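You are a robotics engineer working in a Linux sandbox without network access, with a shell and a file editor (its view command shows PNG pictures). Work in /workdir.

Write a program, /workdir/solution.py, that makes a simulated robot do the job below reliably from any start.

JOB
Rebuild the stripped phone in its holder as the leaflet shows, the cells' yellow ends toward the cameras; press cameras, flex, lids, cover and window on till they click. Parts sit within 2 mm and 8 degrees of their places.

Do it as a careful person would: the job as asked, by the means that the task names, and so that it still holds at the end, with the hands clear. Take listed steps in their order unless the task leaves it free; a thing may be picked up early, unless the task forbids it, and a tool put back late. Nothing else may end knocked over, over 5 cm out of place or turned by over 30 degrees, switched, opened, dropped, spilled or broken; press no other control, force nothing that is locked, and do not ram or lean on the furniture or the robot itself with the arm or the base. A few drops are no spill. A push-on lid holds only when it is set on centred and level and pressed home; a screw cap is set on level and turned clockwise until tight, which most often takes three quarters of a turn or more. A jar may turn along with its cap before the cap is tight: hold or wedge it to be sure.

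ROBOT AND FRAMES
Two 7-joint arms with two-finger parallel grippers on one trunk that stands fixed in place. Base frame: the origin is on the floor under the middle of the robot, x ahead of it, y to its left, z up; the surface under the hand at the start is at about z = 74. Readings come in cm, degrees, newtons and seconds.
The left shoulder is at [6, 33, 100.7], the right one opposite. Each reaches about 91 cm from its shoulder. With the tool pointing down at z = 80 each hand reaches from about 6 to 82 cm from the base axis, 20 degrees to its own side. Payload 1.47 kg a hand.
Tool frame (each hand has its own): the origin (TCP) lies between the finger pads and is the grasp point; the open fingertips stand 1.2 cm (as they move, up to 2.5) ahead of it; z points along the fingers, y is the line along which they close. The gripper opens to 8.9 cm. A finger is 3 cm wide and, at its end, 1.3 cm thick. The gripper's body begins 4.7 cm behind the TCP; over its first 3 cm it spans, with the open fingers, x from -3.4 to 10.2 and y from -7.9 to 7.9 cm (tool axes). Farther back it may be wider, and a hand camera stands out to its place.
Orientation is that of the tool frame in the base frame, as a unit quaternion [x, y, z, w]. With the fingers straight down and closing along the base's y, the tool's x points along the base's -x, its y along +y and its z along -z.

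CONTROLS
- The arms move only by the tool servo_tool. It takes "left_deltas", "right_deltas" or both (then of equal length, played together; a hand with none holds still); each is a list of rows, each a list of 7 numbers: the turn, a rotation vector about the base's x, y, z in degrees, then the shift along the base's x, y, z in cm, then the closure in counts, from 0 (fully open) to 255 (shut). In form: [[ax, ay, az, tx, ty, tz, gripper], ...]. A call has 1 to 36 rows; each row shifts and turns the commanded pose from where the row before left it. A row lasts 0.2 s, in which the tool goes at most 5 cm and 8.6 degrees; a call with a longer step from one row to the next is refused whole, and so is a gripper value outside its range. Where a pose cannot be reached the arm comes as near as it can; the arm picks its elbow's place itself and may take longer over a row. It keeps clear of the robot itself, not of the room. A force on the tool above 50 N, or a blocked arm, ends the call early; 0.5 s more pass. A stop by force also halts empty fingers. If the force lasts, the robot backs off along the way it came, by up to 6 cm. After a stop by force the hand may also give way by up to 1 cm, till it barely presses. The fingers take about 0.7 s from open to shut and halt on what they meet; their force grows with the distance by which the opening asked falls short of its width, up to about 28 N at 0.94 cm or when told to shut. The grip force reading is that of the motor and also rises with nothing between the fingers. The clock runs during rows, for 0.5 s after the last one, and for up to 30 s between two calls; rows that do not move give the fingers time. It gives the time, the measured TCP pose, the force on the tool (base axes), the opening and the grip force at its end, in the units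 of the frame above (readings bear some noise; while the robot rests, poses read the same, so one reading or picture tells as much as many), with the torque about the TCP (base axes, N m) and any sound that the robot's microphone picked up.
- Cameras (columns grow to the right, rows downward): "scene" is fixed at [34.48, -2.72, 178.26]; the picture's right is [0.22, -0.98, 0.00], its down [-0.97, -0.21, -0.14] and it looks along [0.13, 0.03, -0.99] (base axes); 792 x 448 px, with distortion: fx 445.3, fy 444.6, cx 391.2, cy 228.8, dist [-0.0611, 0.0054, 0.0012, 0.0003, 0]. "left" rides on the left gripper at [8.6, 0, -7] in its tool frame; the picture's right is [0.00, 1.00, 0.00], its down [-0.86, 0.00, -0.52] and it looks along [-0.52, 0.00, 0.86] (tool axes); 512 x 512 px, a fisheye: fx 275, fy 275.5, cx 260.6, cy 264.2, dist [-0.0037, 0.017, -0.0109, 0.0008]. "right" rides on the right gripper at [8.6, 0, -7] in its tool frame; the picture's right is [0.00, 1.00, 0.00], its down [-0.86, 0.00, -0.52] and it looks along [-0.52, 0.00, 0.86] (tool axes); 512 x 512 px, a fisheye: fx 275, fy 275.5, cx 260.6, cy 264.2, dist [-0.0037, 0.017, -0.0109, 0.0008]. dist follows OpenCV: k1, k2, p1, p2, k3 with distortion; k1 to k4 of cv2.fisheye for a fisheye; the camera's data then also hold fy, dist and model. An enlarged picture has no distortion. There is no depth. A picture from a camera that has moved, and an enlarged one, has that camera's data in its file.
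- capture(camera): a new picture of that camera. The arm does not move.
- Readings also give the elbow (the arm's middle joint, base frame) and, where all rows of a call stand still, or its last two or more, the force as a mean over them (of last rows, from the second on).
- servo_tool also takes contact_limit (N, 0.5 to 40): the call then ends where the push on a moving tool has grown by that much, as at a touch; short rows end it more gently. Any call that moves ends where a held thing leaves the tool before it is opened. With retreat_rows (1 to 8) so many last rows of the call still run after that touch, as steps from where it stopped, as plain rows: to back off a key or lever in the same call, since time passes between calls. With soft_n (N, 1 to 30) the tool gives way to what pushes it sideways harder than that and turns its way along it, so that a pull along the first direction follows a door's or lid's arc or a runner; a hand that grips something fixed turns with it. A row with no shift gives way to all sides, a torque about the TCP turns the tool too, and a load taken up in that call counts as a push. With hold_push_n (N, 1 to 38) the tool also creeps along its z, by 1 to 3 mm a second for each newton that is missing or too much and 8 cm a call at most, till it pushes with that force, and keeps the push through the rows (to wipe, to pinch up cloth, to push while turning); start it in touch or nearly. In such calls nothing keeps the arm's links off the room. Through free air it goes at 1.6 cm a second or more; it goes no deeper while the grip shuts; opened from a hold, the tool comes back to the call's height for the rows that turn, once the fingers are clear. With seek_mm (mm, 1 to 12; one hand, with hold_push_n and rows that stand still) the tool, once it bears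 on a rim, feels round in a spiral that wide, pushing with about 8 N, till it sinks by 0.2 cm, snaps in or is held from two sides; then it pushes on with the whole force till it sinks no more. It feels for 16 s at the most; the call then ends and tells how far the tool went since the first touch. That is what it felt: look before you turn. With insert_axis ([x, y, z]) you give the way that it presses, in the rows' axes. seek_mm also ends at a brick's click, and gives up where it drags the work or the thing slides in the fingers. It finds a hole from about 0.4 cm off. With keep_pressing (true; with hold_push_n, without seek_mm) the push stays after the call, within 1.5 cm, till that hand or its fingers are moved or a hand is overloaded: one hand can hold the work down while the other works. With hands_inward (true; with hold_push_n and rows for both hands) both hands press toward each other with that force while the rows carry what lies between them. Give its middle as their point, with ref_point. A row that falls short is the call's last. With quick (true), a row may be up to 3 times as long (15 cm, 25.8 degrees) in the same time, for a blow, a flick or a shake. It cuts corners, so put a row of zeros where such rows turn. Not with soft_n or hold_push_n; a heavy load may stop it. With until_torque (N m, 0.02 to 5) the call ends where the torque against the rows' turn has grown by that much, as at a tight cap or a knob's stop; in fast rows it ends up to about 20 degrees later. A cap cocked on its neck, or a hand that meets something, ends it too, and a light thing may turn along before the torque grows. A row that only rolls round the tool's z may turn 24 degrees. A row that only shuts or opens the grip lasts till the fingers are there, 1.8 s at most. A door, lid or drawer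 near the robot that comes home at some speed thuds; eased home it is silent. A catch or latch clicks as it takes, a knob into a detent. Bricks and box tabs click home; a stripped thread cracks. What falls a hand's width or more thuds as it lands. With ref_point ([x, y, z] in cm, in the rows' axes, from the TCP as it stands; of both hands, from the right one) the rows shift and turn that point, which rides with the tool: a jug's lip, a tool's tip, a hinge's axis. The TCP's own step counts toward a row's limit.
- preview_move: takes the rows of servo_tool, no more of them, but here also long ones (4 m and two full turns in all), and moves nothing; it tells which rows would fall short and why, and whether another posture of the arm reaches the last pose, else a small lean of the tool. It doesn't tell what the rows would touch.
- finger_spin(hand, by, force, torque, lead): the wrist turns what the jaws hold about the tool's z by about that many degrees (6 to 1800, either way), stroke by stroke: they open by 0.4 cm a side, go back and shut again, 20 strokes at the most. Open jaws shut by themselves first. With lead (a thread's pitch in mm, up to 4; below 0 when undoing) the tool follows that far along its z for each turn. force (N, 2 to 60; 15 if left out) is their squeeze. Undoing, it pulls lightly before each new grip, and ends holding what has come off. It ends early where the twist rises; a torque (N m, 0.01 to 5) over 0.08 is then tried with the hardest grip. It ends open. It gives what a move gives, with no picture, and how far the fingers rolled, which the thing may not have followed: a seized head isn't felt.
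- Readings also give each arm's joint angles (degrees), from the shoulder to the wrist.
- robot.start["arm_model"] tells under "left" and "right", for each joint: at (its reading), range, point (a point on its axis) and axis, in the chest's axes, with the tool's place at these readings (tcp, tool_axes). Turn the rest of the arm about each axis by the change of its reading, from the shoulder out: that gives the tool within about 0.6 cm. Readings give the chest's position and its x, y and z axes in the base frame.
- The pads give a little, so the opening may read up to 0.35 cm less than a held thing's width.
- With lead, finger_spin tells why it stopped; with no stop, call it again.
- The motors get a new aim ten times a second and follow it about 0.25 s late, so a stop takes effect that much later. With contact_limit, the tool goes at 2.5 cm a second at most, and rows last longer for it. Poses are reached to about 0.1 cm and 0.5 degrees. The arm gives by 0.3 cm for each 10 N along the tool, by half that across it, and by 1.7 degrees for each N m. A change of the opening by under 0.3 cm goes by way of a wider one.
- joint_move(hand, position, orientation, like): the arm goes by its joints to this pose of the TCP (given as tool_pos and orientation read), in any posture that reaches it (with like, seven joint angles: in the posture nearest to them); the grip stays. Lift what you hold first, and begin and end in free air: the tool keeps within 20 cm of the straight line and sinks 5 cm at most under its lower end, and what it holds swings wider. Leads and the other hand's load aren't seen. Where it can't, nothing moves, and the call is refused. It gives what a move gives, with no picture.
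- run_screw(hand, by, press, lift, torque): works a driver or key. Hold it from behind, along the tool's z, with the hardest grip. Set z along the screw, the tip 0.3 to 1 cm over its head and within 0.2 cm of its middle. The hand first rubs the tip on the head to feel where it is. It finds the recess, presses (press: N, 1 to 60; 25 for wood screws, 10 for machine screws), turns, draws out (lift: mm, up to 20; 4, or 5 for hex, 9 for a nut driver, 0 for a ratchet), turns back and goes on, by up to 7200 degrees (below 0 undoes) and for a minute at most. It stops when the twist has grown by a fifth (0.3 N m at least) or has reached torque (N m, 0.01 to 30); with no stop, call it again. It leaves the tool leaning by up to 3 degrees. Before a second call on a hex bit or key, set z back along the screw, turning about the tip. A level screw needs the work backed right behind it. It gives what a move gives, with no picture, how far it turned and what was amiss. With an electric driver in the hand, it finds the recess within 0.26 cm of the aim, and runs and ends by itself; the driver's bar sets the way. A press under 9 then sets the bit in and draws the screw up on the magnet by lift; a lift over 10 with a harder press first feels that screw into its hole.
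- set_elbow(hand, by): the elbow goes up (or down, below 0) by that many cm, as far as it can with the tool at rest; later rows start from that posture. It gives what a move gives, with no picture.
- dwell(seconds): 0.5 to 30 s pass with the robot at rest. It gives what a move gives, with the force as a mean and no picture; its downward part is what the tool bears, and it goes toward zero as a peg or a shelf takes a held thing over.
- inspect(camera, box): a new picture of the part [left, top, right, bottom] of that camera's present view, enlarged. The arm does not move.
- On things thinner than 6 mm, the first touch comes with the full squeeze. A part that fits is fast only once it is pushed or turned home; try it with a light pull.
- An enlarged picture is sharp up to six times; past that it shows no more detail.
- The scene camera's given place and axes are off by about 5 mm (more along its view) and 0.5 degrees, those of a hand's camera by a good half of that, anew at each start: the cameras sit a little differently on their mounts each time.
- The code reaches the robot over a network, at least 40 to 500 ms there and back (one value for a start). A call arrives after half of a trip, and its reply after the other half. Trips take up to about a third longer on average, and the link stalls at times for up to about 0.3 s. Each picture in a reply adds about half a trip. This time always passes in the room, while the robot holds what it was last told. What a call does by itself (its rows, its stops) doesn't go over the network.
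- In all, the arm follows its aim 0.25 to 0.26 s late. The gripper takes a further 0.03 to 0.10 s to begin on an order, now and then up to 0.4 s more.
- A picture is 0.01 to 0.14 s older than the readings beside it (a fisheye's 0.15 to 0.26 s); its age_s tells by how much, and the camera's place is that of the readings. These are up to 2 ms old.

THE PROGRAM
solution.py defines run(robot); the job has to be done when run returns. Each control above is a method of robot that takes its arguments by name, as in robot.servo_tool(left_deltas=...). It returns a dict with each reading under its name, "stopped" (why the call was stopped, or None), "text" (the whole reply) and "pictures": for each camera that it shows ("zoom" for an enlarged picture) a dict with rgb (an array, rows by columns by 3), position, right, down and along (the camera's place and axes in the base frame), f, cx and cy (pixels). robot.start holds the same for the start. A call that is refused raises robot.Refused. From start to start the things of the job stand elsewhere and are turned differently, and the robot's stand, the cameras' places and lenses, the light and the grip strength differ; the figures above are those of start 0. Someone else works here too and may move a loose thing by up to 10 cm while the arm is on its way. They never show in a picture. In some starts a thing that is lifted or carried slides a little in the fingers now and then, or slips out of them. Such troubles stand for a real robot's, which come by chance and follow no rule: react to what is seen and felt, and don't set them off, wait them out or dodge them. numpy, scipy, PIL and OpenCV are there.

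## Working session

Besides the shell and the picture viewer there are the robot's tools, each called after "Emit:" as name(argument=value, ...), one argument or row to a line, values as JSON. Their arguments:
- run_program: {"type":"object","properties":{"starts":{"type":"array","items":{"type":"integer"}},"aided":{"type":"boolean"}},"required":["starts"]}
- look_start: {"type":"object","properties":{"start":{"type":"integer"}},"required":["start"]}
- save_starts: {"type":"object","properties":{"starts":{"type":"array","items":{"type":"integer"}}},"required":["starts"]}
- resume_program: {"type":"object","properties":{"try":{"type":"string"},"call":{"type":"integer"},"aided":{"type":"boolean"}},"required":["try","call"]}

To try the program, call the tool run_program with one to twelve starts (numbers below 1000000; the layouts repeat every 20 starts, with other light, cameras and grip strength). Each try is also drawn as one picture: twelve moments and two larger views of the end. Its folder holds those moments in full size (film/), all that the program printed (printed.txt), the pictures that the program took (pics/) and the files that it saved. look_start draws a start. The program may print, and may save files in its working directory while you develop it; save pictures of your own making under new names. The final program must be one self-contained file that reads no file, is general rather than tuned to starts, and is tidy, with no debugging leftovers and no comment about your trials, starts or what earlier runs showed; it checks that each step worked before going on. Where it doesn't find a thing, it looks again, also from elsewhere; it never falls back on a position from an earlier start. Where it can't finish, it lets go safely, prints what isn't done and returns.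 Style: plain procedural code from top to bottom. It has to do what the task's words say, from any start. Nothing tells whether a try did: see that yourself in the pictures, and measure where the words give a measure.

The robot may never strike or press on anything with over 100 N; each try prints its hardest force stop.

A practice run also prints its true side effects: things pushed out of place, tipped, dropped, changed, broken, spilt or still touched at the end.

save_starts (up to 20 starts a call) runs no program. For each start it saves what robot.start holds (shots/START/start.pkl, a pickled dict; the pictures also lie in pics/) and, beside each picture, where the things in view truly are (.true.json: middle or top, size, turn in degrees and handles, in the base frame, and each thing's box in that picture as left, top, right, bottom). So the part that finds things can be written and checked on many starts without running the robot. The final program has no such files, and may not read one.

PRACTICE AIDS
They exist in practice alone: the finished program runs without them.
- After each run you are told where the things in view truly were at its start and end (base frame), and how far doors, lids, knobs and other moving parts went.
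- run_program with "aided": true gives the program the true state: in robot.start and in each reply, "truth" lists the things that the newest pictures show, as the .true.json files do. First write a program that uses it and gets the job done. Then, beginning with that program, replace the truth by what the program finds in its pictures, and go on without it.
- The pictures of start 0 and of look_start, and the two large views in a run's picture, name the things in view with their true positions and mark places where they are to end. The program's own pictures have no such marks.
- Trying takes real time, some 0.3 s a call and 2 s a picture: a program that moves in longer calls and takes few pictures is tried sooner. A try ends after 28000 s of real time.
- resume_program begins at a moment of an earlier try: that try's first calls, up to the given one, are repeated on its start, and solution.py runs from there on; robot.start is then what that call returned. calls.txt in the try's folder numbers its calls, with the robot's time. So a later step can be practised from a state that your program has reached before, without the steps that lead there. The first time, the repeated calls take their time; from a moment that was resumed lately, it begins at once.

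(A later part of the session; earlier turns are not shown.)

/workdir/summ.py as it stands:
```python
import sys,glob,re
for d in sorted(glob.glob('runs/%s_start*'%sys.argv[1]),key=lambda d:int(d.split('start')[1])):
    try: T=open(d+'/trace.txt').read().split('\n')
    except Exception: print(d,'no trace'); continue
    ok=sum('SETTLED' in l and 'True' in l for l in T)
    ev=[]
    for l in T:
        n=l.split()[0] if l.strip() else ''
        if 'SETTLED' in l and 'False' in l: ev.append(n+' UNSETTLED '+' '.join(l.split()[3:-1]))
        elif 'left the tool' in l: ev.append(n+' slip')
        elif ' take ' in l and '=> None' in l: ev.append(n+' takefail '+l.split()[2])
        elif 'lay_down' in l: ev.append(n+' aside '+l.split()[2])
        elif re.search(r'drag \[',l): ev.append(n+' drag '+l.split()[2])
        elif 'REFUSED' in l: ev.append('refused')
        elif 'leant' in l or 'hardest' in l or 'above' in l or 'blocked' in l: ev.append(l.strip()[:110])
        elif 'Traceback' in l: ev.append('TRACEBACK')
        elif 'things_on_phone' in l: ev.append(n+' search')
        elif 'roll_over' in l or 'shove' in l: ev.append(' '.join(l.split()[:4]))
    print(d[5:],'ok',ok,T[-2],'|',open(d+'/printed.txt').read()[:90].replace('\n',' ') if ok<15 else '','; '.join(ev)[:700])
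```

```bash
cd /workdir && cat src/i_place.py src/j_run.py; cat traces.py tape.py build.sh
```

```text
# ---------------------------------------------------------------------------------------------
# Fitting a part
# ---------------------------------------------------------------------------------------------

def sight_held(job, hand, name, held):
    """From one view of both, the held part's pose in the phone's frame, how far it has slid in
    the fingers, and how well the view bears that out."""
    model = MODELS[name]
    view = look_at(job, hand, apply(hand["aim"] @ held, UP * 0.2), model["radius"] + 2.2)
    pose, score = track([view], name, view["hand"] @ held, (0.1, 0.1, 0.03, 1, 1, 1))
    phone, share = sight_phone(job, view, solids_of(model["blocks"], pose, 0.06))
    return inverse(phone) @ pose, np.linalg.norm((pose - view["hand"] @ held)[:3, 3]), min(score, share)


def clearance(job, seat, plan):
    """How high over its seat the part can be moved about without touching anything."""
    thing = dict(name=SEATS[seat][0], pose=seat_pose(job, seat))
    points = np.r_[footprint(thing, 0.2), footprint(thing, 0.0) / 2 + middle_of(thing) / 2]
    return max(top_under(points, obstacles(job), 0.0) - thing["pose"][2, 3], plan["gap"]) + 0.22


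def line_up(job, hand, seat, target, held):
    """Bring the held part to a pose in the phone's frame. Gives whether it is still well held."""
    name = SEATS[seat][0]
    for attempt in range(8):
        seen, slid, score = sight_held(job, hand, name, held)
        if slid > 0.15 or score < 0.4 or not holding(hand):
            return False
        miss = job["holder"][:3, :3] @ (target - seen)[:3, 3]
        twist = wrap(yaw_of(target) - yaw_of(seen)) * (period_of(name) > 1)
        if np.abs(miss[:2]).max() + np.radians(abs(twist)) * MODELS[name]["radius"] / 2 < 0.045 + 0.008 * attempt:
            break
        lean = turn(np.r_[0.2 * np.cos(2.4 * attempt), 0.2 * np.sin(2.4 * attempt), 0])
        part = apply(hand["aim"] @ held, NONE)
        axes = lean @ turn(UP * (yaw_of(hand["aim"]) + twist))
        move(job, hand, pose_at(part + miss * (0.85, 0.85, 0.5) - axes @ held[:3, 3], axes=axes))
    return True


def put_in(job, seat, plan, held):
    """Carry the held part to its seat, line it up and set it down. Gives whether that was done."""
    hand, name = plan["hand"], SEATS[seat][0]
    yaw = plan["put"]["yaw"] + (yaw_of(held) if period_of(name) == 1 else -plan["take"]["yaw"])
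    clear = clearance(job, seat, plan)
    target = pose_at(np.add(SEATS[seat][1], UP * clear), yaw)
    goal = job["holder"] @ target @ inverse(held)
    goal = pose_at(goal[:3, 3], yaw_of(goal))
    if travel(job, hand, above(job, goal)) or move(job, hand, goal, step=0.5, contact_limit=4)["stopped"] and not holding(hand):
        return False
    for attempt in range(4):
        if not line_up(job, hand, seat, target, held):
            return False
        start = hand["aim"]
        move(job, hand, shifted(start, -UP * (clear + 0.3)), step=0.08, contact_limit=3)
        seen, _, _ = sight_held(job, hand, name, held)
        sunk = seen[2, 3] - SEATS[seat][1][2] < 0.05
        if sunk or attempt == 3 or np.abs((seen - target)[:2, 3]).max() < 0.085 + 0.01 * attempt:
            break
        move(job, hand, shifted(start, job["holder"][:3, :3] @ (target - seen)[:3, 3] * (0.5, 0.5, 0)))
    let_go(job, hand)
    return True


def sight_seated(job, hand, seat):
    """The part's pose in the frame of its seat, from a slanting view and a steep one, and how
    well they bear that out."""
    name, place = SEATS[seat][0], seat_pose(job, seat)
    model, others = MODELS[name], phone_solids(job, -0.02)
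    rise(job, hand, OPENING)
    views = [look_at(job, hand, place[:3, 3], model["radius"] + 2.2)]
    views += second_view(job, hand, views[0], place[:3, 3], model["radius"] + 2.2)
    for view in views:
        back = job["holder"] @ inverse(sight_phone(job, view, solids_of(model["blocks"], place, 0.25))[0])
        view["pose"] = back @ view["pose"]
    edges = model["edges"][model["edges"][:, 0, 2] > 0.3]
    shifts = [NONE, UP * 0.13, *(turn(UP * yaw) @ (far, 0, 0.15) for yaw in range(0, 360, 45) for far in (0.2, 0.45))]
    pose, share = fit_among(views, edges, model["blocks"], place, (0.3, 0.3, 0.3, 6, 6, 4), others, shifts)
    return inverse(place) @ pose, share


def press_pose(job, seat, along):
    """A hand and its pose for pressing on the part with shut fingertips, at a place along its
    length, so that they miss its neighbours as far as may be."""
    name = SEATS[seat][0]
    x, y, _, _, _, _, top, _ = max(SHAPES[name], key=lambda block: block[6])
    spot = seat_pose(job, seat) @ pose_at((x + along, y, top))
    prints = grid(np.linspace(-1.65, 1.65, 12), np.linspace(-1.35, 1.35, 10))
    solids, plans = phone_solids(job), []
    for hand in job["hands"]:
        for yaw in (0, 90, 180, 270):
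            for offset in grid((0, -0.5, 0.5, -1, 1), (0, -0.6, 0.6)):
                tips = spot @ pose_at(NONE, yaw) @ pose_at(offset)
                room = tips[2, 3] - top_under(apply(tips, prints), solids, 0.0)
                pose = shifted(tips, UP * tip_drop(0))
                plans.append(dict(cost=max(0.15 - room, 0) * 4 + 0.05 * np.linalg.norm(offset) + strain(job, hand, pose), hand=hand, pose=pose))
    best = cheapest(plans)
    return best["hand"], best["pose"]


def press(job, seat, along, force, drag=NONE):
    """Press on the part with the force; with a drag, slide it that far under the fingertips."""
    hand, pose = press_pose(job, seat, along)
    pose = shifted(pose, -drag)
    if travel(job, hand, above(job, pose)):
        return
    move(job, hand, width=0, rest=0)
    move(job, hand, shifted(pose, UP * 1.2), step=0.5, rest=0, contact_limit=force)
    move(job, hand, shifted(pose, -UP * (0.5 + force / 30)), step=0.1, contact_limit=force)
    if drag.any():
        move(job, hand, shifted(hand["aim"], drag + 0.05 * unit(drag)), step=0.04, wait=3, rest=3, hold_push_n=force)
        move(job, hand, shifted(hand["aim"], UP * 0.5), step=0.05, rest=0)
    rise(job, hand)


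def settle(job, seat, clicks):
    """Slide the part into its seat if it rides on a wall, and press it home where the job asks
    for that or it stands proud. Gives whether it sits."""
    name, presses = SEATS[seat][0], 0
    spots = (0, 0.4, -0.4) if MODELS[name]["radius"] > 3.5 else (0,)
    for _ in range(6):
        off, share = sight_seated(job, job["busy"], seat)
        miss, twist = np.hypot(*off[:2, 3]), abs(wrap(yaw_of(off), period_of(name)))
        if share < 0.5 or miss > 0.8 or twist > 15:
            return False
        level = off[2, 3] < 0.085 and tilt_of(off) < 4.5
        clicked = seat not in CLICKING or presses > (job["clicks"] == clicks)
        if miss < 0.12 and twist < 5 and level and clicked:
            return True
        if miss > 0.12:
            press(job, seat, 0, 3, job["holder"][:3, :3] @ off[:3, 3] * (-1, -1, 0))
        else:
            presses += 1
            for spot in spots:
                press(job, seat, spot * SHAPES[name][0][2], min(12 * presses, 25))
    return False


# ---------------------------------------------------------------------------------------------
# The job
# ---------------------------------------------------------------------------------------------

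def look_closely(job, thing, seat=None):
    """Measure the thing from over its likely grip, or else from near by. Gives whether it is there."""
    plan = (seat and thing["name"] in FALLEN and plan_fitting(job, thing, seat)) or plan_taking(job, thing)
    choices = [(hand, pose) for hand in job["hands"] for pose in viewpoints(job, hand, middle_of(thing))]
    if plan:
        choices.insert(0, (plan["hand"], above(job, hand_at(plan["take"], 0.4))))
    for hand, pose in choices:
        if not travel(job, hand, pose):
            return measure(job, hand, thing)
    forget(job, thing)
    return False


def confirm(job, seat, least):
    """The best sighting of the seat's part that a close look bears out, or None."""
    while True:
        thing = next((thing for thing in believed(job) if part_of(thing) == SEATS[seat][0] and thing["score"] > least), None)
        if thing is None or look_closely(job, thing, seat):
            return thing
        job["missed"] = middle_of(thing)


def views_by_distance(job, point):
    def distance(choice):
        return np.linalg.norm(apply(choice[1], CAMERA[:3, 3])[:2] - point[:2]) + 6 * (choice[0] is not job["busy"])

    return sorted(survey_poses(job), key=distance)


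def spread_out(job):
    """Lay aside every part that leans or lies on something, the highest first, and look at what
    was under it."""
    for _ in range(12):
        for thing in believed(job):
            if thing["name"] != "rest" and "flat" not in thing and (thing["score"] < 0.5 or crowded(job, thing)):
                look_closely(job, thing)
        raised = [thing for thing in believed(job) if not thing.get("flat", True)]
        if not raised:
            return
        thing = max(raised, key=lambda thing: middle_of(thing)[2])
        place = middle_of(thing)
        for other in believed(job):
            if other is not thing and np.linalg.norm(middle_of(other) - place) < MODELS[thing["name"]]["radius"] + 4:
                other.pop("flat", None)
        set_aside(job, thing)
        glance(job, *views_by_distance(job, place)[0])


def locate(job, seat):
    """Find the seat's part: where it was seen, else from one view after another, else under the cover."""
    thing = confirm(job, seat, 0.3)
    for hand, pose in views_by_distance(job, job["missed"]):
        if thing is None:
            glance(job, hand, pose)
            thing = confirm(job, seat, 0.3)
    thing = thing or confirm(job, seat, 0.15)
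    cover = None if thing or "cover" not in wanted(job) else confirm(job, "cover", 0.4)
    if cover:
        place = middle_of(cover)
        set_aside(job, cover)
        glance(job, *views_by_distance(job, place)[0])
        thing = confirm(job, seat, 0.15)
    return thing


def fetch_and_fit(job, thing, seat, plan):
    """Take the part to its seat as planned. Gives whether it sits."""
    hand, clicks = plan["hand"], job["clicks"]
    held = take(job, thing, plan)
    if held is None:
        let_go(job, hand)
        return False
    clear_sightings(job, thing)
    placed = put_in(job, seat, plan, held)
    if placed and settle(job, seat, clicks):
        return True
    if holding(hand):
        lay_down(job, hand, thing, held)
    else:
        look_for(job, thing["name"], (seat_pose(job, seat) if placed else hand["aim"])[:3, 3])
    return False


def install(job, seat):
    """Find the seat's part, lay it right way up where there is room if need be, and fit it.
    Gives whether it sits."""
    part = SEATS[seat][0]
    for _ in range(16):
        thing = locate(job, seat)
        if thing is None and part in job["lost"]:
            break
        if thing is None:
            look_for(job, part, job["holder"][:3, 3])
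        elif thing["name"] != part:
            roll_over(job, thing)
        elif not thing["flat"] or (plan := plan_fitting(job, thing, seat)) is None:
            set_aside(job, thing)
        elif fetch_and_fit(job, thing, seat, plan):
            return True
    return False


def prepare(job):
    """Find the holder, measure both cameras on it, and look over the table."""
    right, left = job["hands"]
    park(job, left)
    job["holder"] = find_holder(job, right)
    seen = calibrate(job, right)
    park(job, right)
    find_holder(job, left)
    holder = mean_pose(seen + calibrate(job, left))
    job.update(holder=pose_at(holder[:3, 3], yaw_of(holder)), missed=holder[:3, 3])
    survey(job)


def withdraw(job):
    """Set down whatever the busy hand still holds, and take the hand away from the work."""
    hand = job["busy"]
    if hand is None or job["holder"] is None:
        return
    if holding(hand):
        move(job, hand, at_height(hand["aim"], table_level(job) + 1.5), step=0.3, contact_limit=3)
        let_go(job, hand)
    park(job, hand)


def run(robot):
    hands = [new_hand(robot.start, name) for name in ("right", "left")]
    job = dict(robot=robot, hands=hands, busy=None, holder=None, filled=[], loose=[], lost=set(), clicks=0)
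    try:
        prepare(job)
        spread_out(job)
        for seat in SEATS:
            if not install(job, seat):
                raise RuntimeError(f"the {seat} could not be fitted")
            job["filled"].append(seat)
    except (RuntimeError, robot.Refused) as trouble:
        print(f"Stopped: {trouble}. Not done:", ", ".join(seat for seat in SEATS if seat not in job["filled"]))
    withdraw(job)
def TH(t): return '%s %.2f %s' % (t['name'], t['score'], middle_of(t)[:2].round(1))
def PL(r): return r and '%s take %d put %s off %.2f w %.1f room %.2f/%.2f depth %.2f gap %.2f lean %d slant %.0f' % (r['hand']['name'], r['take']['yaw'], r.get('put', {}).get('yaw'), r['take']['offset'], r['take']['width'], r['take']['room'], r.get('put', {}).get('room', 0), r['depth'], r.get('gap', 0), r['take']['lean'], np.degrees(r['take']['slant']))
trace('calibrate', lambda r, job, hand: '%s %s %s | %s' % (hand['name'], (hand['mount'] - CAMERA)[:3, 3], turn_of(hand['mount'] @ inverse(CAMERA)), [P(p) for p in r]))
trace('survey', lambda r, job: '; '.join(TH(t) for t in believed(job)))
trace('glance', lambda r, job, hand, pose: P(pose))
trace('lying_flat', lambda r, job, view, thing: '%s -> %s %.2f' % (TH(thing), P(r[0]), r[1]))
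trace('lying_anyhow', lambda r, views, thing, g: '%s %d views -> %s %.2f' % (thing['name'], len(views), P(r[0]), r[1]))
trace('take', lambda r, job, thing, plan: '%s %s => %s w %.2f' % (thing['name'], PL(plan), P(r), _T.last[plan['hand']['name'] + '_width']) + ('' if r is None else ' depth %.2f' % (r[2, 3] + MODELS[thing['name']]['height'] + tip_drop(plan['take']['width']))))
trace('lay_down', lambda r, job, hand, thing, held: '%s %s' % (r, TH(job['loose'][0])))
trace('sight_held', lambda r, job, hand, name, held: '%s slid %.2f %.2f' % (P(shifted(r[0], -min((np.array(v[1]) for v in SEATS.values() if v[0] == name), key=lambda p: np.linalg.norm(p - r[0][:3, 3])))), r[1], r[2]))
trace('sight_seated', lambda r, job, hand, seat: '%s %s %.2f' % (seat, P(r[0]), r[1]))
trace('press', lambda r, job, seat, along, force, drag=None: '%s %.1f %d drag %s clicks %d' % (seat, along, force, drag, job['clicks']))
trace('settle', lambda r, job, seat, clicks: 'SETTLED %s %s' % (seat, r))
trace('things_on_phone', lambda r, job, view, name: '; '.join(TH(t) for t in r))


# ======== development only: logging, tracing, replay ========
import pickle as _pk, time as _tm, os as _os, glob as _gl, json as _js, sys as _sy
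np.set_printoptions(precision=2, suppress=True, linewidth=220)
_OUT = []
def say(*a):
    _OUT.append(' '.join(str(x) for x in a))
def P(p):
    return None if p is None else '%s y%.1f t%.1f' % (p[:3, 3].round(2), yaw_of(p), tilt_of(p))
class EndOfTape(Exception): pass
class Tape:
    def __init__(s, robot, old=None, upto=None):
        s.robot, s.log, s.old = robot, [], None
        if old:
            D = _pk.load(open(old + '/tape.pkl', 'rb')); s.old = D['log'][:upto]; s.start = D['start']
        else:
            s.start = robot.start
        s.Refused = robot.Refused if robot else ValueError
    def __getattr__(s, name):
        def call(**kw):
            n = len(s.log)
            if s.old is not None and n < len(s.old):
                e = s.old[n]
                if e['name'] != name: raise EndOfTape('diverged at %d: %s for %s' % (n, name, e['name']))
                s.log.append(e); r = dict(e['r'])
                if 'refused' in r: raise s.Refused(r['refused'])
                r['pictures'] = {k: dict(p, rgb=cv2.imdecode(p['rgb'], 1)) for k, p in r['pictures'].items()}
            else:
                if s.robot is None: raise EndOfTape('end')
                try: r = getattr(s.robot, name)(**kw)
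                except s.Refused as x:
                    s.log.append(dict(name=name, kw=kw, r=dict(refused=str(x)))); say('   REFUSED', str(x)[:200]); raise
                keep = dict(r, pictures={k: dict(p, rgb=cv2.imencode('.jpg' if _JPG else '.png', p['rgb'], [cv2.IMWRITE_JPEG_QUALITY, 98])[1]) for k, p in r.get('pictures', {}).items()})
                s.log.append(dict(name=name, kw=kw, r=keep))
            extra = [l for l in r['text'].split('\n') if not l.startswith(('t:', 'left_', 'right_', 'chest')) and 'joints allow a turn' not in l and ' so far: ' not in l and not l.startswith('head pan')]
            extra = [l.replace('the force on the tool changed by as much as was asked; the commanded pose now lies on the row\'s line, as far along as the tool got', 'TOUCH').replace(' (right hand)', '').replace(' (left hand)', '') for l in extra]
            if extra and name != 'inspect' and extra[-1].split(': ')[-1] != 'TOUCH' or 'heard' in r['text']: say('   #%d' % (n + 1), name, ' | '.join(extra)[:260])
            if 't' in r: s.last = r
            return r
        return call
_JPG = False
def trace(name, show):
    f = globals()[name]
    def g(*a, **k):
        r = f(*a, **k)
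        try: say('#%d %s' % (len(_T.log), name), show(r, *a))
        except Exception as x: say(name, 'trace error', repr(x))
        return r
    globals()[name] = g
def main(robot, old=None, upto=None):
    global _T
    _T = Tape(robot, old, upto); t0 = _tm.process_time()
    try: _run(_T)
    except EndOfTape as x:
        import traceback; say('END', x, [f.name for f in traceback.extract_tb(x.__traceback__)][2:])
    except Exception:
        import traceback; say(traceback.format_exc()); print(traceback.format_exc()[-600:])
    say('cpu %.0f calls %d t %.0f' % (_tm.process_time() - t0, len(_T.log), _T.last['t']))
    if robot is not None:
        st = dict(_T.start, pictures={k: dict(p, rgb=p['rgb'] if k != 'scene' else None) for k, p in _T.start['pictures'].items()})
        _pk.dump(dict(log=_T.log, start=st), open('tape.pkl', 'wb')); open('trace.txt', 'w').write('\n'.join(_OUT) + '\n'); print(_OUT[-1])
_run = run
RESUME = None
def run(robot):
    main(robot, *(RESUME or ()))
#!/bin/bash
# build.sh            -> final program
# build.sh dev [x.py] -> with tape, overrides and traces
cd /workdir
if [ "$1" = dev ]; then shift; cat src/*.py "$@" tape.py traces.py > solution.py; [ -n "$RESUME" ] && echo "RESUME = $RESUME" >> solution.py; else cat src/*.py > solution.py; fi
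python3 -m py_compile solution.py && wc -l solution.py
```

```bash
cd /workdir && python3 summ.py 022 | cut -c1-260; cat t40.py; cat exp5.py; cat sh.sh ed.py
```

```text
022_start41 ok 15 cpu 41 calls 672 t 1170 |  #96 aside window; #371 takefail motor; #382 search; #558 drag copper; #569 drag copper
022_start42 ok 12 cpu 55 calls 832 t 1646 | Stopped: the copper lid could not be fitted. Not done: copper lid, cover, window cpu 55 ca #100 aside speaker; #251 takefail main; #261 search; #347 aside wide; #573 search; #641 takefail copper; #653 search; #753 as
022_start43 ok 15 cpu 36 calls 606 t 965 |  
022_start46 ok 9 cpu 32 calls 501 t 703 | Stopped: the loudspeaker could not be fitted. Not done: loudspeaker, flex, speaker lid, co #76 slip; #80 aside speaker; #258 takefail main; #269 search; #412 takefail loudspeaker; #424 takefail loudspeaker; #436 takefa
022_start47 ok 15 cpu 44 calls 786 t 1106 |  #88 aside window; #651 drag copper; #677 slip; #680 search
022_start49 ok 15 cpu 39 calls 609 t 963 |  #90 aside speaker; #108 aside copper
022_start50 ok 1 cpu 28 calls 246 t 452 | Stopped: the right cell could not be fitted. Not done: right cell, front camera, earpiece, #93 aside flex; #137 slip; #139 search; #151 takefail cell; #166 takefail cell; #181 takefail cell; #196 takefail cell; #211 ta
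022_start51 ok 0 cpu 38 calls 572 t 988 | Stopped: the left cell could not be fitted. Not done: left cell, right cell, front camera, #86 aside copper; #179 UNSETTLED left cell; #220 drag left; #248 drag left; #258 drag left; #258 UNSETTLED left cell; #260 sear
022_start52 ok 15 cpu 43 calls 641 t 962 |  #100 aside copper; #120 aside speaker
022_start53 ok 2 cpu 65 calls 483 t 893 | Stopped: the front camera could not be fitted. Not done: front camera, earpiece, usb board #89 aside usb; #169 slip; #175 search; #271 aside cover; #275 search; #367 takefail front; #382 search; #479 aside cover
022_start55 ok 15 cpu 46 calls 754 t 1052 |  #87 aside window; #448 drag loudspeaker; #564 UNSETTLED speaker lid; #568 search; #592 aside speaker
022_start57 ok 15 cpu 38 calls 620 t 1010 |  #83 aside earpiece; #382 aside loudspeaker
# is there always a place to roll, and a place for the cover?
import sys,json,time
exec(open('dev.py').read())
S0=pickle.load(open('runs/022_start41/tape.pkl','rb'))['start']
for s in map(int,sys.argv[1:]):
    T={}
    for f in glob.glob(f'shots/{s}/pics/*.true.json'):
        J=json.load(open(f)); J=J if isinstance(J,list) else J.get('things',J)
        for t in J: T[t['name'],tuple(np.round(t['centre']))]=t
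    from layouts import LAYOUTS
    H=pose_at((*LAYOUTS[s][0],76.6))
    loose=[dict(name=short(t['name']),pose=pose_at((*t['centre'][:2],74),t['yaw']+90),score=1) for t in T.values() if short(t['name']) in FALLEN]+[dict(name='rest',pose=pose_at((H[0,3]+15,H[1,3],74)),score=1)]
    job=dict(hands=[new_hand(S0,h) for h in('right','left')],busy=None,holder=H,filled=[],loose=loose,lost=set())
    out=[]; t0=time.time()
    for name in ('front camera on its side','cell upside down','main board upside down','flex upside down','cover'):
        th=next((t for t in loose if t['name']==PART_OF[name]),None)
        if th is None: continue
        solids=[(p,h+(1.2,1.2,0.2)) for p,h in obstacles(job,th)]
        for hand in job['hands']:
            hand['aim']=pose_at(H[:3,3]+(0,10*hand['side'],5),180)
            p=next(free_places(job,hand,dict(th,name=name) if 0 else th,pose_at((0,0,-2.5)),(lambda q:True) if name=='cover' else lambda q:plan_rolling(job,name,q,solids)),None)
            out.append('--' if p is None else '%d,%d'%tuple((p-H)[:2,3].round()))
    print(s,H[:2,3],len(loose),' '.join(out),'%.0fs'%(time.time()-t0),flush=True)

ORDER = {0: ["front camera", "speaker lid", "flex"], 1: ["copper lid", "motor", "cell"], 2: ["earpiece", "usb board", "window"], 3: ["wide camera", "main board", "loudspeaker"], 4: ["zoom camera", "cover", "copper lid"]}
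LONG = {'cell':'battery cell','motor':'vibration motor','flex':'flex bridge','copper lid':'copper shield lid','cover':'teal back cover','window':'camera window'}
def truth_near(part, place):
    T = [t for t in _T.last.get('truth', []) if part in t['name'] or LONG.get(part) == t['name']]
    return str([{k: v for k, v in t.items() if k not in ('box', 'handles', 'name')} for t in T])[:420]
def run(robot):
    hands = [new_hand(robot.start, name) for name in ("right", "left")]
    job = dict(robot=robot, hands=hands, busy=None, holder=None, filled=[], loose=[], clicks=0)
    prepare(job)
    say('holder', P(job['holder']))
    for part in ORDER[int(abs(robot.start['left_joint angles'][0]) * 10 + abs(robot.start['left_joint angles'][1]) * 10) % 5]:
        thing = next((t for t in believed(job) if t['name'] == part), None)
        rolls = 0
        for step in range(7):
            if thing is None or not look_closely(job, thing): say('LOST', part); break
            say('AT', len(_T.log), thing['name'], P(thing['pose']), thing['flat'], truth_near(part, None))
            if rolls == 4 or rolls and thing['name'] == part: break
            plan = plan_rolling(job, thing) if thing['flat'] else None
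            say('PLAN', PL(plan), plan and P(plan['end']))
            place = middle_of(thing)
            roll_over(job, thing)
            if plan is None:
                thing = job['loose'][0]; continue
            rolls += 1
            best = []
            for hand, pose in overhead(job, place):
                travel(job, hand, pose)
                view = picture_of(job, hand, SURVEY_BOX)
                say('OVER', len(_T.log), part, truth_near(part, None))
                plans = [plan_round(view, np.r_[place[:2], table_level(job) + 0.5], 6 + MODELS[part]['radius'])]
                best = sorted([t for name in (part, *FALLEN[part]) for t in sightings(view, plans, name, (0,), (1, 1, 0.3, 2, 2, 20))], key=lambda t: -t['score'])
                best = [t for t in best if not any(covers(o, middle_of(t)) for o in believed(job) if o['score'] > 0.5)]
                say('SEEN', '; '.join(TH(t) + ' z%.2f' % t['pose'][2, 3] for t in best[:5]))
            best = [t for t in best if rolls > 2 or t['name'] != part]
            thing = best[0] if best else None
            if thing: thing['score'] = 0.95; job['loose'].insert(0, thing)
    withdraw(job)
show () 
{ 
    awk -v a=$2 -v b=$3 '{n=$1; sub("#","",n); if (n+0>=a && n+0<=b) print}' runs/$1/trace.txt | cut -c1-${4:-170}
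}
def sub(p, old, new):
    p='/workdir/src/'+p+'.py' if '/' not in p else p
    s=open(p).read(); assert s.count(old)==1, (p, old, s.count(old)); open(p,'w').write(s.replace(old,new))
def between(p, start, end, new):
    p='/workdir/src/'+p+'.py'
    s=open(p).read(); a=s.index(start); b=s.index(end,a+1) if end else len(s); open(p,'w').write(s[:a]+new+s[b:])
```

```bash
cd /workdir && cat rp.py dev.py layouts.py summ.py; cat t37.py t38.py; ls runs; df -h . | tail -1
```

```text
# replay a run with hooks:  exec(open('rp.py').read()); rp(dir, own=True, hooks=...)
import sys,os
def rp(d,own=True,upto=None,setup=None):
    G={}
    exec(compile(open(d+'/solution.py' if own else '/workdir/solution.py').read(),'solution.py','exec'),G)
    G['VIEWS']=[]
    f=G['picture_of']
    def pic(job,hand,box):
        v=f(job,hand,box); G['JOB']=job; G['VIEWS'].append((len(G['_T'].log),dict(v,rgb=v['rgb'].clip(0,255).astype('u1'),aim=hand['aim'].copy(),name=hand['name'],filled=list(job['filled'])))); return v
    G['picture_of']=pic
    if setup: setup(G)
    G['main'](None,d,upto)
    G['V']={n:v for n,v in G['VIEWS']}
    return G
import glob,pickle,os
for f in sorted(glob.glob('/workdir/src/*.py')): exec(compile(open(f).read(),f,'exec'))
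np.set_printoptions(precision=3,suppress=True,linewidth=220)
NAME={'battery cell':'cell','vibration motor':'motor','flex bridge':'flex','copper shield lid':'copper lid','teal back cover':'cover','camera window':'window'}
def short(n): return NAME.get(n,n)
def rawview(e,tab=None):
    p=e['pic']; R=np.stack([p['right'],p['down'],p['along']],1); U,_,V=np.linalg.svd(R); R=U@V
    h=e['hand']; T=pose_at(e['r'][h+'_tool_pos'],axes=R@CAMR.T)
    C=(np.array(p['position'])+apply(T,[8.6,0,-7]))/2
    rgb=p['rgb'].astype('f4')
    if tab is not None: rgb=rgb*(TABLE_COLOUR/tab).astype('f4')
    return dict(rgb=rgb,pose=pose_at(C,axes=R),f=p['f'],centre=np.array([p['cx'],p['cy']]))
CAMR=np.array([[0,-.8557,-.5175],[1,0,0],[0,-.5175,.8557]])
def draw(view,items,rot=True):
    im=np.clip(view['rgb'],0,255).astype('u1')[...,::-1].copy()
    for edges,blocks,pose,col,*so in items:
        sh=visible_edges(view,edges,pose,blocks,so[0] if so else ())
        for u in project(view,apply(pose,sh[:,0]))[0]: cv2.circle(im,(int(u[0]*16),int(u[1]*16)),20,col,-1,cv2.LINE_AA,4)
    return im[::-1,::-1].copy() if rot else im
def sheet(ims,size=340,out='tmp/m.png',labels=None,n=None):
    ims=[cv2.resize(i,(size,size),interpolation=cv2.INTER_AREA) for i in ims]
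    for i,l in zip(ims,labels or []): cv2.putText(i,l,(3,14),0,.45,(0,255,255),1)
    n=n or min(len(ims),1700//size)
    while len(ims)%n: ims.append(ims[0]*0)
    cv2.imwrite(out,np.vstack([np.hstack(ims[i:i+n]) for i in range(0,len(ims),n)]))
def load(pat='runs/01[34]*/log.pkl'):
    for f in sorted(glob.glob(pat)):
        D=pickle.load(open(f,'rb')); D['name']=f.split('/')[1][9:]
        D['tab']={h:np.median([np.median(e['pic']['rgb'].reshape(-1,3),0) for e in D['log'] if e['hand']==h and e['tag']=='survey'],0) for h in('left','right')}
        yield D
exec(open('/workdir/gba.py').read())
LAYOUTS=[((53.5, 0), {'main board': [66.1, 20.4], 'usb board': [54.8, 19.4], 'flex bridge': [63.3, -12.5], 'teal back cover': [64.4, -28.9], 'loudspeaker': [40.8, 0.5]}), ((38.5, -10), {'main board': [61.0, -7.9], 'usb board': [35.9, -34.4], 'flex bridge': [30.3, -0.5], 'teal back cover': [41.7, -43.7], 'loudspeaker': [53.3, -29.3]}), ((43.5, -10), {'main board': [36.5, 8.0], 'usb board': [49.4, -19.2], 'flex bridge': [33.8, -34.6], 'teal back cover': [47.1, -33.1], 'loudspeaker': [39.1, -19.8]}), ((48.5, -5), {'main board': [35.1, -1.2], 'usb board': [33.9, -29.3], 'flex bridge': [69.7, -14.9], 'teal back cover': [55.0, -28.0], 'loudspeaker': [54.6, 11.6]}), ((38.5, -5), {'main board': [46.5, -17.7], 'usb board': [25.1, -13.9], 'flex bridge': [58.1, -16.7], 'teal back cover': [32.2, -32.3], 'loudspeaker': [24.7, -2.4]}), ((38.5, 0), {'main board': [42.0, 20.2], 'usb board': [30.7, 8.9], 'flex bridge': [45.3, -15.8], 'teal back cover': [33.6, -18.9], 'loudspeaker': [44.0, 9.8]}), ((43.5, -10), {'main board': [48.8, 13.5], 'usb board': [41.9, -22.5], 'flex bridge': [58.9, -26.9], 'teal back cover': [38.6, -35.3], 'loudspeaker': [51.9, -24.1]}), ((38.5, -10), {'main board': [32.0, 20.9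], 'usb board': [46.1, -20.1], 'flex bridge': [58.5, -23.4], 'teal back cover': [44.8, -37.4], 'loudspeaker': [37.2, -25.2]}), ((38.5, -5), {'main board': [43.2, 10.9], 'usb board': [28.3, 17.7], 'flex bridge': [28.5, -30.7], 'teal back cover': [41.1, -24.9], 'loudspeaker': [61.5, -0.2]}), ((48.5, -15), {'main board': [53.5, 2.0], 'usb board': [40.5, -24.0], 'flex bridge': [42.2, -31.4], 'teal back cover': [49.1, -40.3], 'loudspeaker': [42.2, -2.2]}), ((43.5, -10), {'main board': [55.4, 19.5], 'usb board': [32.4, -15.3], 'flex bridge': [49.9, -17.0], 'teal back cover': [47.8, -30.0], 'loudspeaker': [31.4, 3.7]}), ((38.5, -5), {'main board': [33.8, 4.1], 'usb board': [40.7, 7.6], 'flex bridge': [33.5, -19.2], 'teal back cover': [32.2, -32.3], 'loudspeaker': [45.1, -17.7]}), ((43.5, -5), {'main board': [35.4, -13.9], 'usb board': [51.7, -18.5], 'flex bridge': [50.0, -24.9], 'teal back cover': [51.4, -35.0], 'loudspeaker': [58.4, -16.1]}), ((38.5, -5), {'main board': [35.6, -18.4], 'usb board': [34.9, 13.3], 'flex bridge': [50.4, 11.8], 'teal back cover': [49.8, -28.7], 'loudspeaker': [39.1, 7.4]}), ((38.5, 0), {'main board': [27.2, 11.3], 'usb board': [55.7, -18.2], 'flex bridge': [25.7, -3.6], 'teal back cover': [32.8, -23.1], 'loudspeaker': [25.5, -10.8]}), ((43.5, -15), {'main board': [29.4, -14.5], 'usb board': [50.8, -27.5], 'flex bridge': [32.8, -43.5], 'teal back cover': [45.9, -41.7], 'loudspeaker': [36.4, -6.5]}), ((38.5, 0), {'main board': [39.9, 15.8], 'usb board': [41.1, 10.4], 'flex bridge': [43.7, -19.7], 'teal back cover': [34.4, -24.0], 'loudspeaker': [50.7, -15.4]}), ((48.5, -5), {'main board': [39.3, 22.1], 'usb board': [55.1, -16.9], 'flex bridge': [57.9, -29.4], 'teal back cover': [44.7, -31.1], 'loudspeaker': [73.5, -3.4]}), ((38.5, -5), {'main board':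 [54.0, 12.7], 'usb board': [43.9, -15.7], 'flex bridge': [61.1, -17.7], 'teal back cover': [29.7, -26.0], 'loudspeaker': [44.2, -28.4]}), ((38.5, -5), {'main board': [28.8, 16.2], 'usb board': [41.0, -17.1], 'flex bridge': [43.3, -24.0], 'teal back cover': [40.5, -37.8], 'loudspeaker': [48.1, 7.2]})]
def layout_holder(truth):
    T={t['name']:t['centre'][:2] for t in truth}
    return np.array(min(LAYOUTS,key=lambda l:np.median([np.hypot(*(np.array(T[k])-l[1][k])) for k in l[1] if k in T]))[0]+(74.,))
import sys,glob,re
for d in sorted(glob.glob('runs/%s_start*'%sys.argv[1]),key=lambda d:int(d.split('start')[1])):
    try: T=open(d+'/trace.txt').read().split('\n')
    except Exception: print(d,'no trace'); continue
    ok=sum('SETTLED' in l and 'True' in l for l in T)
    ev=[]
    for l in T:
        n=l.split()[0] if l.strip() else ''
        if 'SETTLED' in l and 'False' in l: ev.append(n+' UNSETTLED '+' '.join(l.split()[3:-1]))
        elif 'left the tool' in l: ev.append(n+' slip')
        elif ' take ' in l and '=> None' in l: ev.append(n+' takefail '+l.split()[2])
        elif 'lay_down' in l: ev.append(n+' aside '+l.split()[2])
        elif re.search(r'drag \[',l): ev.append(n+' drag '+l.split()[2])
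        elif 'REFUSED' in l: ev.append('refused')
        elif 'leant' in l or 'hardest' in l or 'above' in l or 'blocked' in l: ev.append(l.strip()[:110])
        elif 'Traceback' in l: ev.append('TRACEBACK')
        elif 'things_on_phone' in l: ev.append(n+' search')
        elif 'roll_over' in l or 'shove' in l: ev.append(' '.join(l.split()[:4]))
    print(d[5:],'ok',ok,T[-2],'|',open(d+'/printed.txt').read()[:90].replace('\n',' ') if ok<15 else '','; '.join(ev)[:700])
# close views straight from the tapes: 'AT n name [pose]' lines of the rolling experiments
import sys,re,ast
exec(open('dev.py').read())
out=[]
for d in sorted(sum((glob.glob('runs/%s_start*'%a) for a in sys.argv[2:]),[])):
    D=pickle.load(open(d+'/tape.pkl','rb')); L=D['log']; T=open(d+'/trace.txt').read().split('\n')
    mount={}
    for l in T:
        m=re.match(r'#\d+ calibrate (\w+) \[(.*?)\] \[(.*?)\]',l)
        if m: mount[m[1]]=pose_at(CAMERA[:3,3]+np.array(m[2].split(),float),axes=turn(np.array(m[3].split(),float))@CAMERA[:3,:3])
        if l.startswith('holder'): holder=pose_at(np.array(re.search(r'\[(.*?)\]',l)[1].split(),float))
    gain={h:(TABLE_COLOUR/np.median([np.median(cv2.imdecode(e['r']['pictures']['zoom']['rgb'],1)[::4,::4],(0,1)) for e in L[:66] if e['name']=='inspect' and e['kw']['camera']==h and tuple(e['kw']['box'])==SURVEY_BOX],0)).astype('f4') for h in mount}
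    def view(n):
        e=L[n-1]; h=e['kw']['camera']; k=n-1
        while h+'_tool_pos' not in L[k]['r'] or L[k]['name']=='inspect': k-=1
        class R:
            def inspect(s,**kw): return dict(pictures={k:dict(p,rgb=cv2.imdecode(p['rgb'],1)) for k,p in e['r']['pictures'].items()})
        v=picture_of(dict(robot=R()),dict(name=h,reading=L[k]['r'],gain=gain[h],mount=mount[h]),(0,0,1,1))
        return dict(v,rgb=v['rgb'].clip(0,255).astype('u1'))
    seen=set()
    for l in T:
        m=re.match(r'(AT|OVER) (\d+) ([a-z ]+?) (\[.*)',l)
        if not m or "'centre'" not in l: continue
        n=int(m[2]); part=PART_OF[m[3]]
        c=[np.array(x.split(','),float) for x in re.findall(r"'centre': \[(.*?)\]",l)]; tl=list(map(int,re.findall(r"'tilt': (\d+)",l))); tp=[float(x.split(',')[1]) for x in re.findall(r"'foot_top_z': \[(.*?)\]",l)]
        if L[n-1]['name']!='inspect': continue
        v=view(n); k=int(np.argmin([np.linalg.norm(project(v,x)[0]-v['centre']) for x in c[:len(tp)]]))
        way=part if tl[k]<20 else part+' upside down' if tl[k]>150 else min((w for w in FALLEN[part] if 'on its' in w),key=lambda w:abs(MODELS[w]['height']+74-tp[k]),default='?')
        key=(m[1],way,tuple(np.round(c[k][:2]/2)))
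        if key in seen: continue
        seen.add(key); out.append(dict(run=d[5:],n=n,kind=m[1],view=v,way=way,centre=c[k],holder=holder,tilt=tl[k]))
print(len(out)); pickle.dump(out,open('tmp/ways_%s.pkl'%sys.argv[1],'wb'))
import sys
exec(open('dev.py').read())
for r in pickle.load(open('tmp/ways_%s.pkl'%sys.argv[1],'rb')):
    if r['kind']!='AT' or r['way']=='?': continue
    v=dict(r['view'],rgb=r['view']['rgb'].astype('f4')); job=dict(holder=r['holder']); part=PART_OF[r['way']]; res=[]
    for w in (part,*FALLEN[part]):
        th=dict(name=w,pose=pose_at(np.r_[r['centre'][:2],74]))
        p,s=lying_flat(job,v,th); n=len(visible_edges(v,MODELS[w]['edges'],p,SHAPES[w],()))
        res.append('%s%s %.2f n%d z%.1f'%('*'*(w==r['way']),w[len(part):].split()[-1] if w!=part else 'up',s,n,p[2,3]-74))
    print(r['run'][9:],r['n'],part,' | '.join(res))
002_start6
003_start0
004_start0
005_start0
006_start0
007_start0
008_start0
009_start0
010_start4
011_start4
012_start20
012_start22
013_start20
013_start21
013_start23
013_start26
013_start27
013_start29
014_start30
014_start31
014_start32
014_start33
014_start34
014_start35
014_start36
014_start37
014_start38
014_start39
015_start5
015_start8
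016_start8
017_start8
018_start14
018_start3
018_start8
019_start0
019_start14
019_start5
019_start8
020_start0
020_start14
020_start5
020_start8
021_start8
022_start41
022_start42
022_start43
022_start46
022_start47
022_start49
022_start50
022_start51
022_start52
022_start53
022_start55
022_start57
023_start0
023_start1
023_start12
023_start13
023_start4
/dev/vda        252G  5.9G   76G   8% /
```

```bash
cd /workdir && source sh.sh; show 022_start46 395 445 200; echo; show 022_start42 520 832 190 | grep -v sight_held | head -70
```

```text
#396 sight_held [ 0.05 -0.    0.64] y-75.0 t0.5 slid 0.01 0.77
#398 sight_held [0.07 0.02 0.5 ] y-75.0 t0.4 slid 0.01 0.78
#404 sight_seated motor [ 0.01 -0.03  0.04] y-0.1 t1.0 0.95
#404 settle SETTLED motor True
#406 lying_flat loudspeaker 0.55 [ 51.9 -24.1] -> [ 51.93 -24.36  74.  ] y158.7 t0.2 0.89
#412 take loudspeaker right take 0 put 180 off 0.38 w 1.4 room 0.50/0.00 depth 0.45 gap 0.45 lean 0 slant 0 => None w 0.84
#418 lying_flat loudspeaker 1.89 [ 51.9 -24.4] -> [ 52.1  -24.09  74.02] y158.7 t0.1 0.87
#424 take loudspeaker right take 0 put 180 off 0.38 w 1.4 room 0.50/0.00 depth 0.45 gap 0.45 lean 0 slant 0 => None w 1.02
#430 lying_flat loudspeaker 1.87 [ 52.1 -24.1] -> [ 51.93 -23.91  73.99] y159.6 t0.3 0.91
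#436 take loudspeaker right take 0 put 180 off 0.38 w 1.4 room 0.50/0.00 depth 0.45 gap 0.45 lean 0 slant 0 => None w 0.99
#442 lying_flat loudspeaker 1.91 [ 51.9 -23.9] -> [ 51.98 -23.76  73.96] y159.1 t0.3 0.90

#520 press flex 0.0 25 drag None clicks 4
#525 press flex 3.0 25 drag None clicks 4
#530 press flex -3.0 25 drag None clicks 4
#534 sight_seated flex [-0.02 -0.    0.01] y0.1 t0.5 0.95
#534 settle SETTLED flex True
#536 lying_flat speaker lid 0.95 [ 52.5 -26. ] -> [ 52.27 -26.    74.11] y90.5 t0.0 0.98
#544 take speaker lid right take 90 put 270 off 0.43 w 2.2 room 0.40/0.11 depth 0.40 gap 0.29 lean 0 slant 0 => [-0.4   0.   -2.48] y-89.9 t0.5 w 2.24 depth 0.41
#558 sight_seated speaker lid [0.01 0.02 0.14] y0.7 t0.4 0.95
   #563 servo_tool heard: snap | stopped in row 18: TOUCH
#564 press speaker lid 0.0 12 drag None clicks 5
#569 sight_seated speaker lid [0.02 0.01 0.01] y0.2 t1.1 0.93
#569 settle SETTLED speaker lid True
#573 things_on_phone copper lid 0.16 [38.4 -7.8]; copper lid 0.16 [38.2 -8.4]
#578 glance [31.52 -4.63 94.  ] y-90.0 t0.0
#580 glance [45.52 -4.63 94.  ] y-90.0 t0.0
#582 glance [31.52  9.37 94.  ] y-90.0 t0.0
#584 glance [45.52  9.37 94.  ] y-90.0 t0.0
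#588 glance [ 40.12 -12.03  94.  ] y0.0 t0.0
#591 glance [ 36.92 -12.03  94.  ] y180.0 t0.0
#596 glance [50.92  3.97 94.  ] y180.0 t0.0
#600 glance [ 50.92 -12.03  94.  ] y180.0 t0.0
#606 glance [59.52  9.37 94.  ] y-90.0 t0.0
#611 glance [ 31.52 -19.43  94.  ] y90.0 t0.0
#613 glance [ 45.52 -19.43  94.  ] y90.0 t0.0
#615 glance [ 50.92 -28.03  94.  ] y180.0 t0.0
#618 glance [ 31.52 -35.43  94.  ] y90.0 t0.0
#620 glance [ 45.52 -35.43  94.  ] y90.0 t0.0
#622 glance [ 59.52 -35.43  94.  ] y90.0 t0.0
#626 lying_flat copper lid 0.19 [70.6  5.7] -> [70.68  5.7  74.17] y-0.5 t11.1 0.00
#629 lying_anyhow copper lid 2 views -> [70.76  5.62 74.33] y6.1 t26.9 0.01
#632 lying_flat copper lid 0.16 [38.4 -7.8] -> [39.97 -8.39 73.87] y89.5 t0.1 0.51
#634 lying_anyhow copper lid 2 views -> [39.96 -9.42 75.82] y90.0 t33.6 0.52
#641 take copper lid left take 0 put None off 0.00 w 2.2 room -1.10/0.00 depth 0.34 gap 0.00 lean 0 slant 0 => None w 1.70
#646 lying_flat copper lid 1.52 [40.  -9.3] -> [38.89 -7.66 73.91] y102.8 t0.1 0.47
#648 lying_anyhow copper lid 2 views -> [41.87 -8.75 74.91] y83.7 t34.1 0.41
#653 things_on_phone copper lid 0.21 [45.4 -4.7]; copper lid 0.15 [39.  -8.1]
#655 glance [ 36.92 -12.03  94.  ] y180.0 t0.0
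#658 glance [ 40.12 -12.03  94.  ] y0.0 t0.0
#660 glance [ 45.52 -19.43  94.  ] y90.0 t0.0
#662 glance [ 50.92 -12.03  94.  ] y180.0 t0.0
#667 glance [45.52 -4.63 94.  ] y-90.0 t0.0
#672 glance [ 31.52 -19.43  94.  ] y90.0 t0.0
#677 glance [31.52 -4.63 94.  ] y-90.0 t0.0
#681 glance [ 50.92 -28.03  94.  ] y180.0 t0.0
#686 glance [50.92  3.97 94.  ] y180.0 t0.0
#688 glance [45.52  9.37 94.  ] y-90.0 t0.0
#690 glance [31.52  9.37 94.  ] y-90.0 t0.0
#694 glance [ 45.52 -35.43  94.  ] y90.0 t0.0
#696 glance [ 31.52 -35.43  94.  ] y90.0 t0.0
#702 glance [59.52  9.37 94.  ] y-90.0 t0.0
#707 glance [ 59.52 -35.43  94.  ] y90.0 t0.0
#710 lying_flat copper lid 0.21 [45.4 -4.7] -> [45.43 -4.72 77.35] y-0.7 t7.8 0.00
#712 lying_anyhow copper lid 2 views -> [44.15 -4.01 77.29] y177.7 t33.1 0.17
#715 lying_flat copper lid 0.19 [ 72.3 -36.6] -> [ 72.33 -36.58  73.77] y4.1 t5.0 0.00
#718 lying_anyhow copper lid 2 views -> [ 72.38 -36.61  73.89] y7.2 t8.9 0.03
#721 lying_flat copper lid 0.15 [39.  -8.1] -> [39.04 -8.05 77.63] y89.4 t11.2 0.00
#723 lying_anyhow copper lid 2 views -> [38.9  -7.01 77.77] y-0.1 t25.9 0.18
#725 lying_flat copper lid 0.15 [36.3  4.3] -> [36.26  4.27 73.29] y36.9 t1.5 0.00
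#727 lying_anyhow copper lid 2 views -> [36.28  4.27 73.2 ] y33.3 t3.3 0.03
#730 lying_flat copper lid 0.15 [ 71.6 -38.1] -> [ 71.55 -38.09  74.37] y95.7 t2.9 0.00
#733 lying_anyhow copper lid 2 views -> [ 71.48 -38.1   74.27] y94.5 t6.4 0.01
#736 lying_flat cover 0.79 [ 47.1 -33. ] -> [ 47.08 -33.18  74.35] y170.2 t1.3 0.82
#738 lying_anyhow cover 2 views -> [ 47.1  -33.2   74.39] y170.3 t3.7 0.89
#746 take cover right take 0 put None off 0.00 w 5.9 room 1.34/0.00 depth 0.76 gap 0.00 lean 0 slant 3 => [-0.02  0.06 -2.32] y0.0 t3.7 w 5.95 depth 0.74
#753 lay_down cover 0.95 [ 46.5 -34.1]
#755 glance [ 45.52 -19.43  94.  ] y90.0 t0.0
#758 things_on_phone copper lid 0.16 [38.5 -8. ]; copper lid 0.16 [41.6 -4.5]
#762 glance [ 59.52 -35.43  94.  ] y90.0 t0.0
#765 glance [ 50.92 -28.03  94.  ] y180.0 t0.0
#767 glance [ 45.52 -35.43  94.  ] y90.0 t0.0
```

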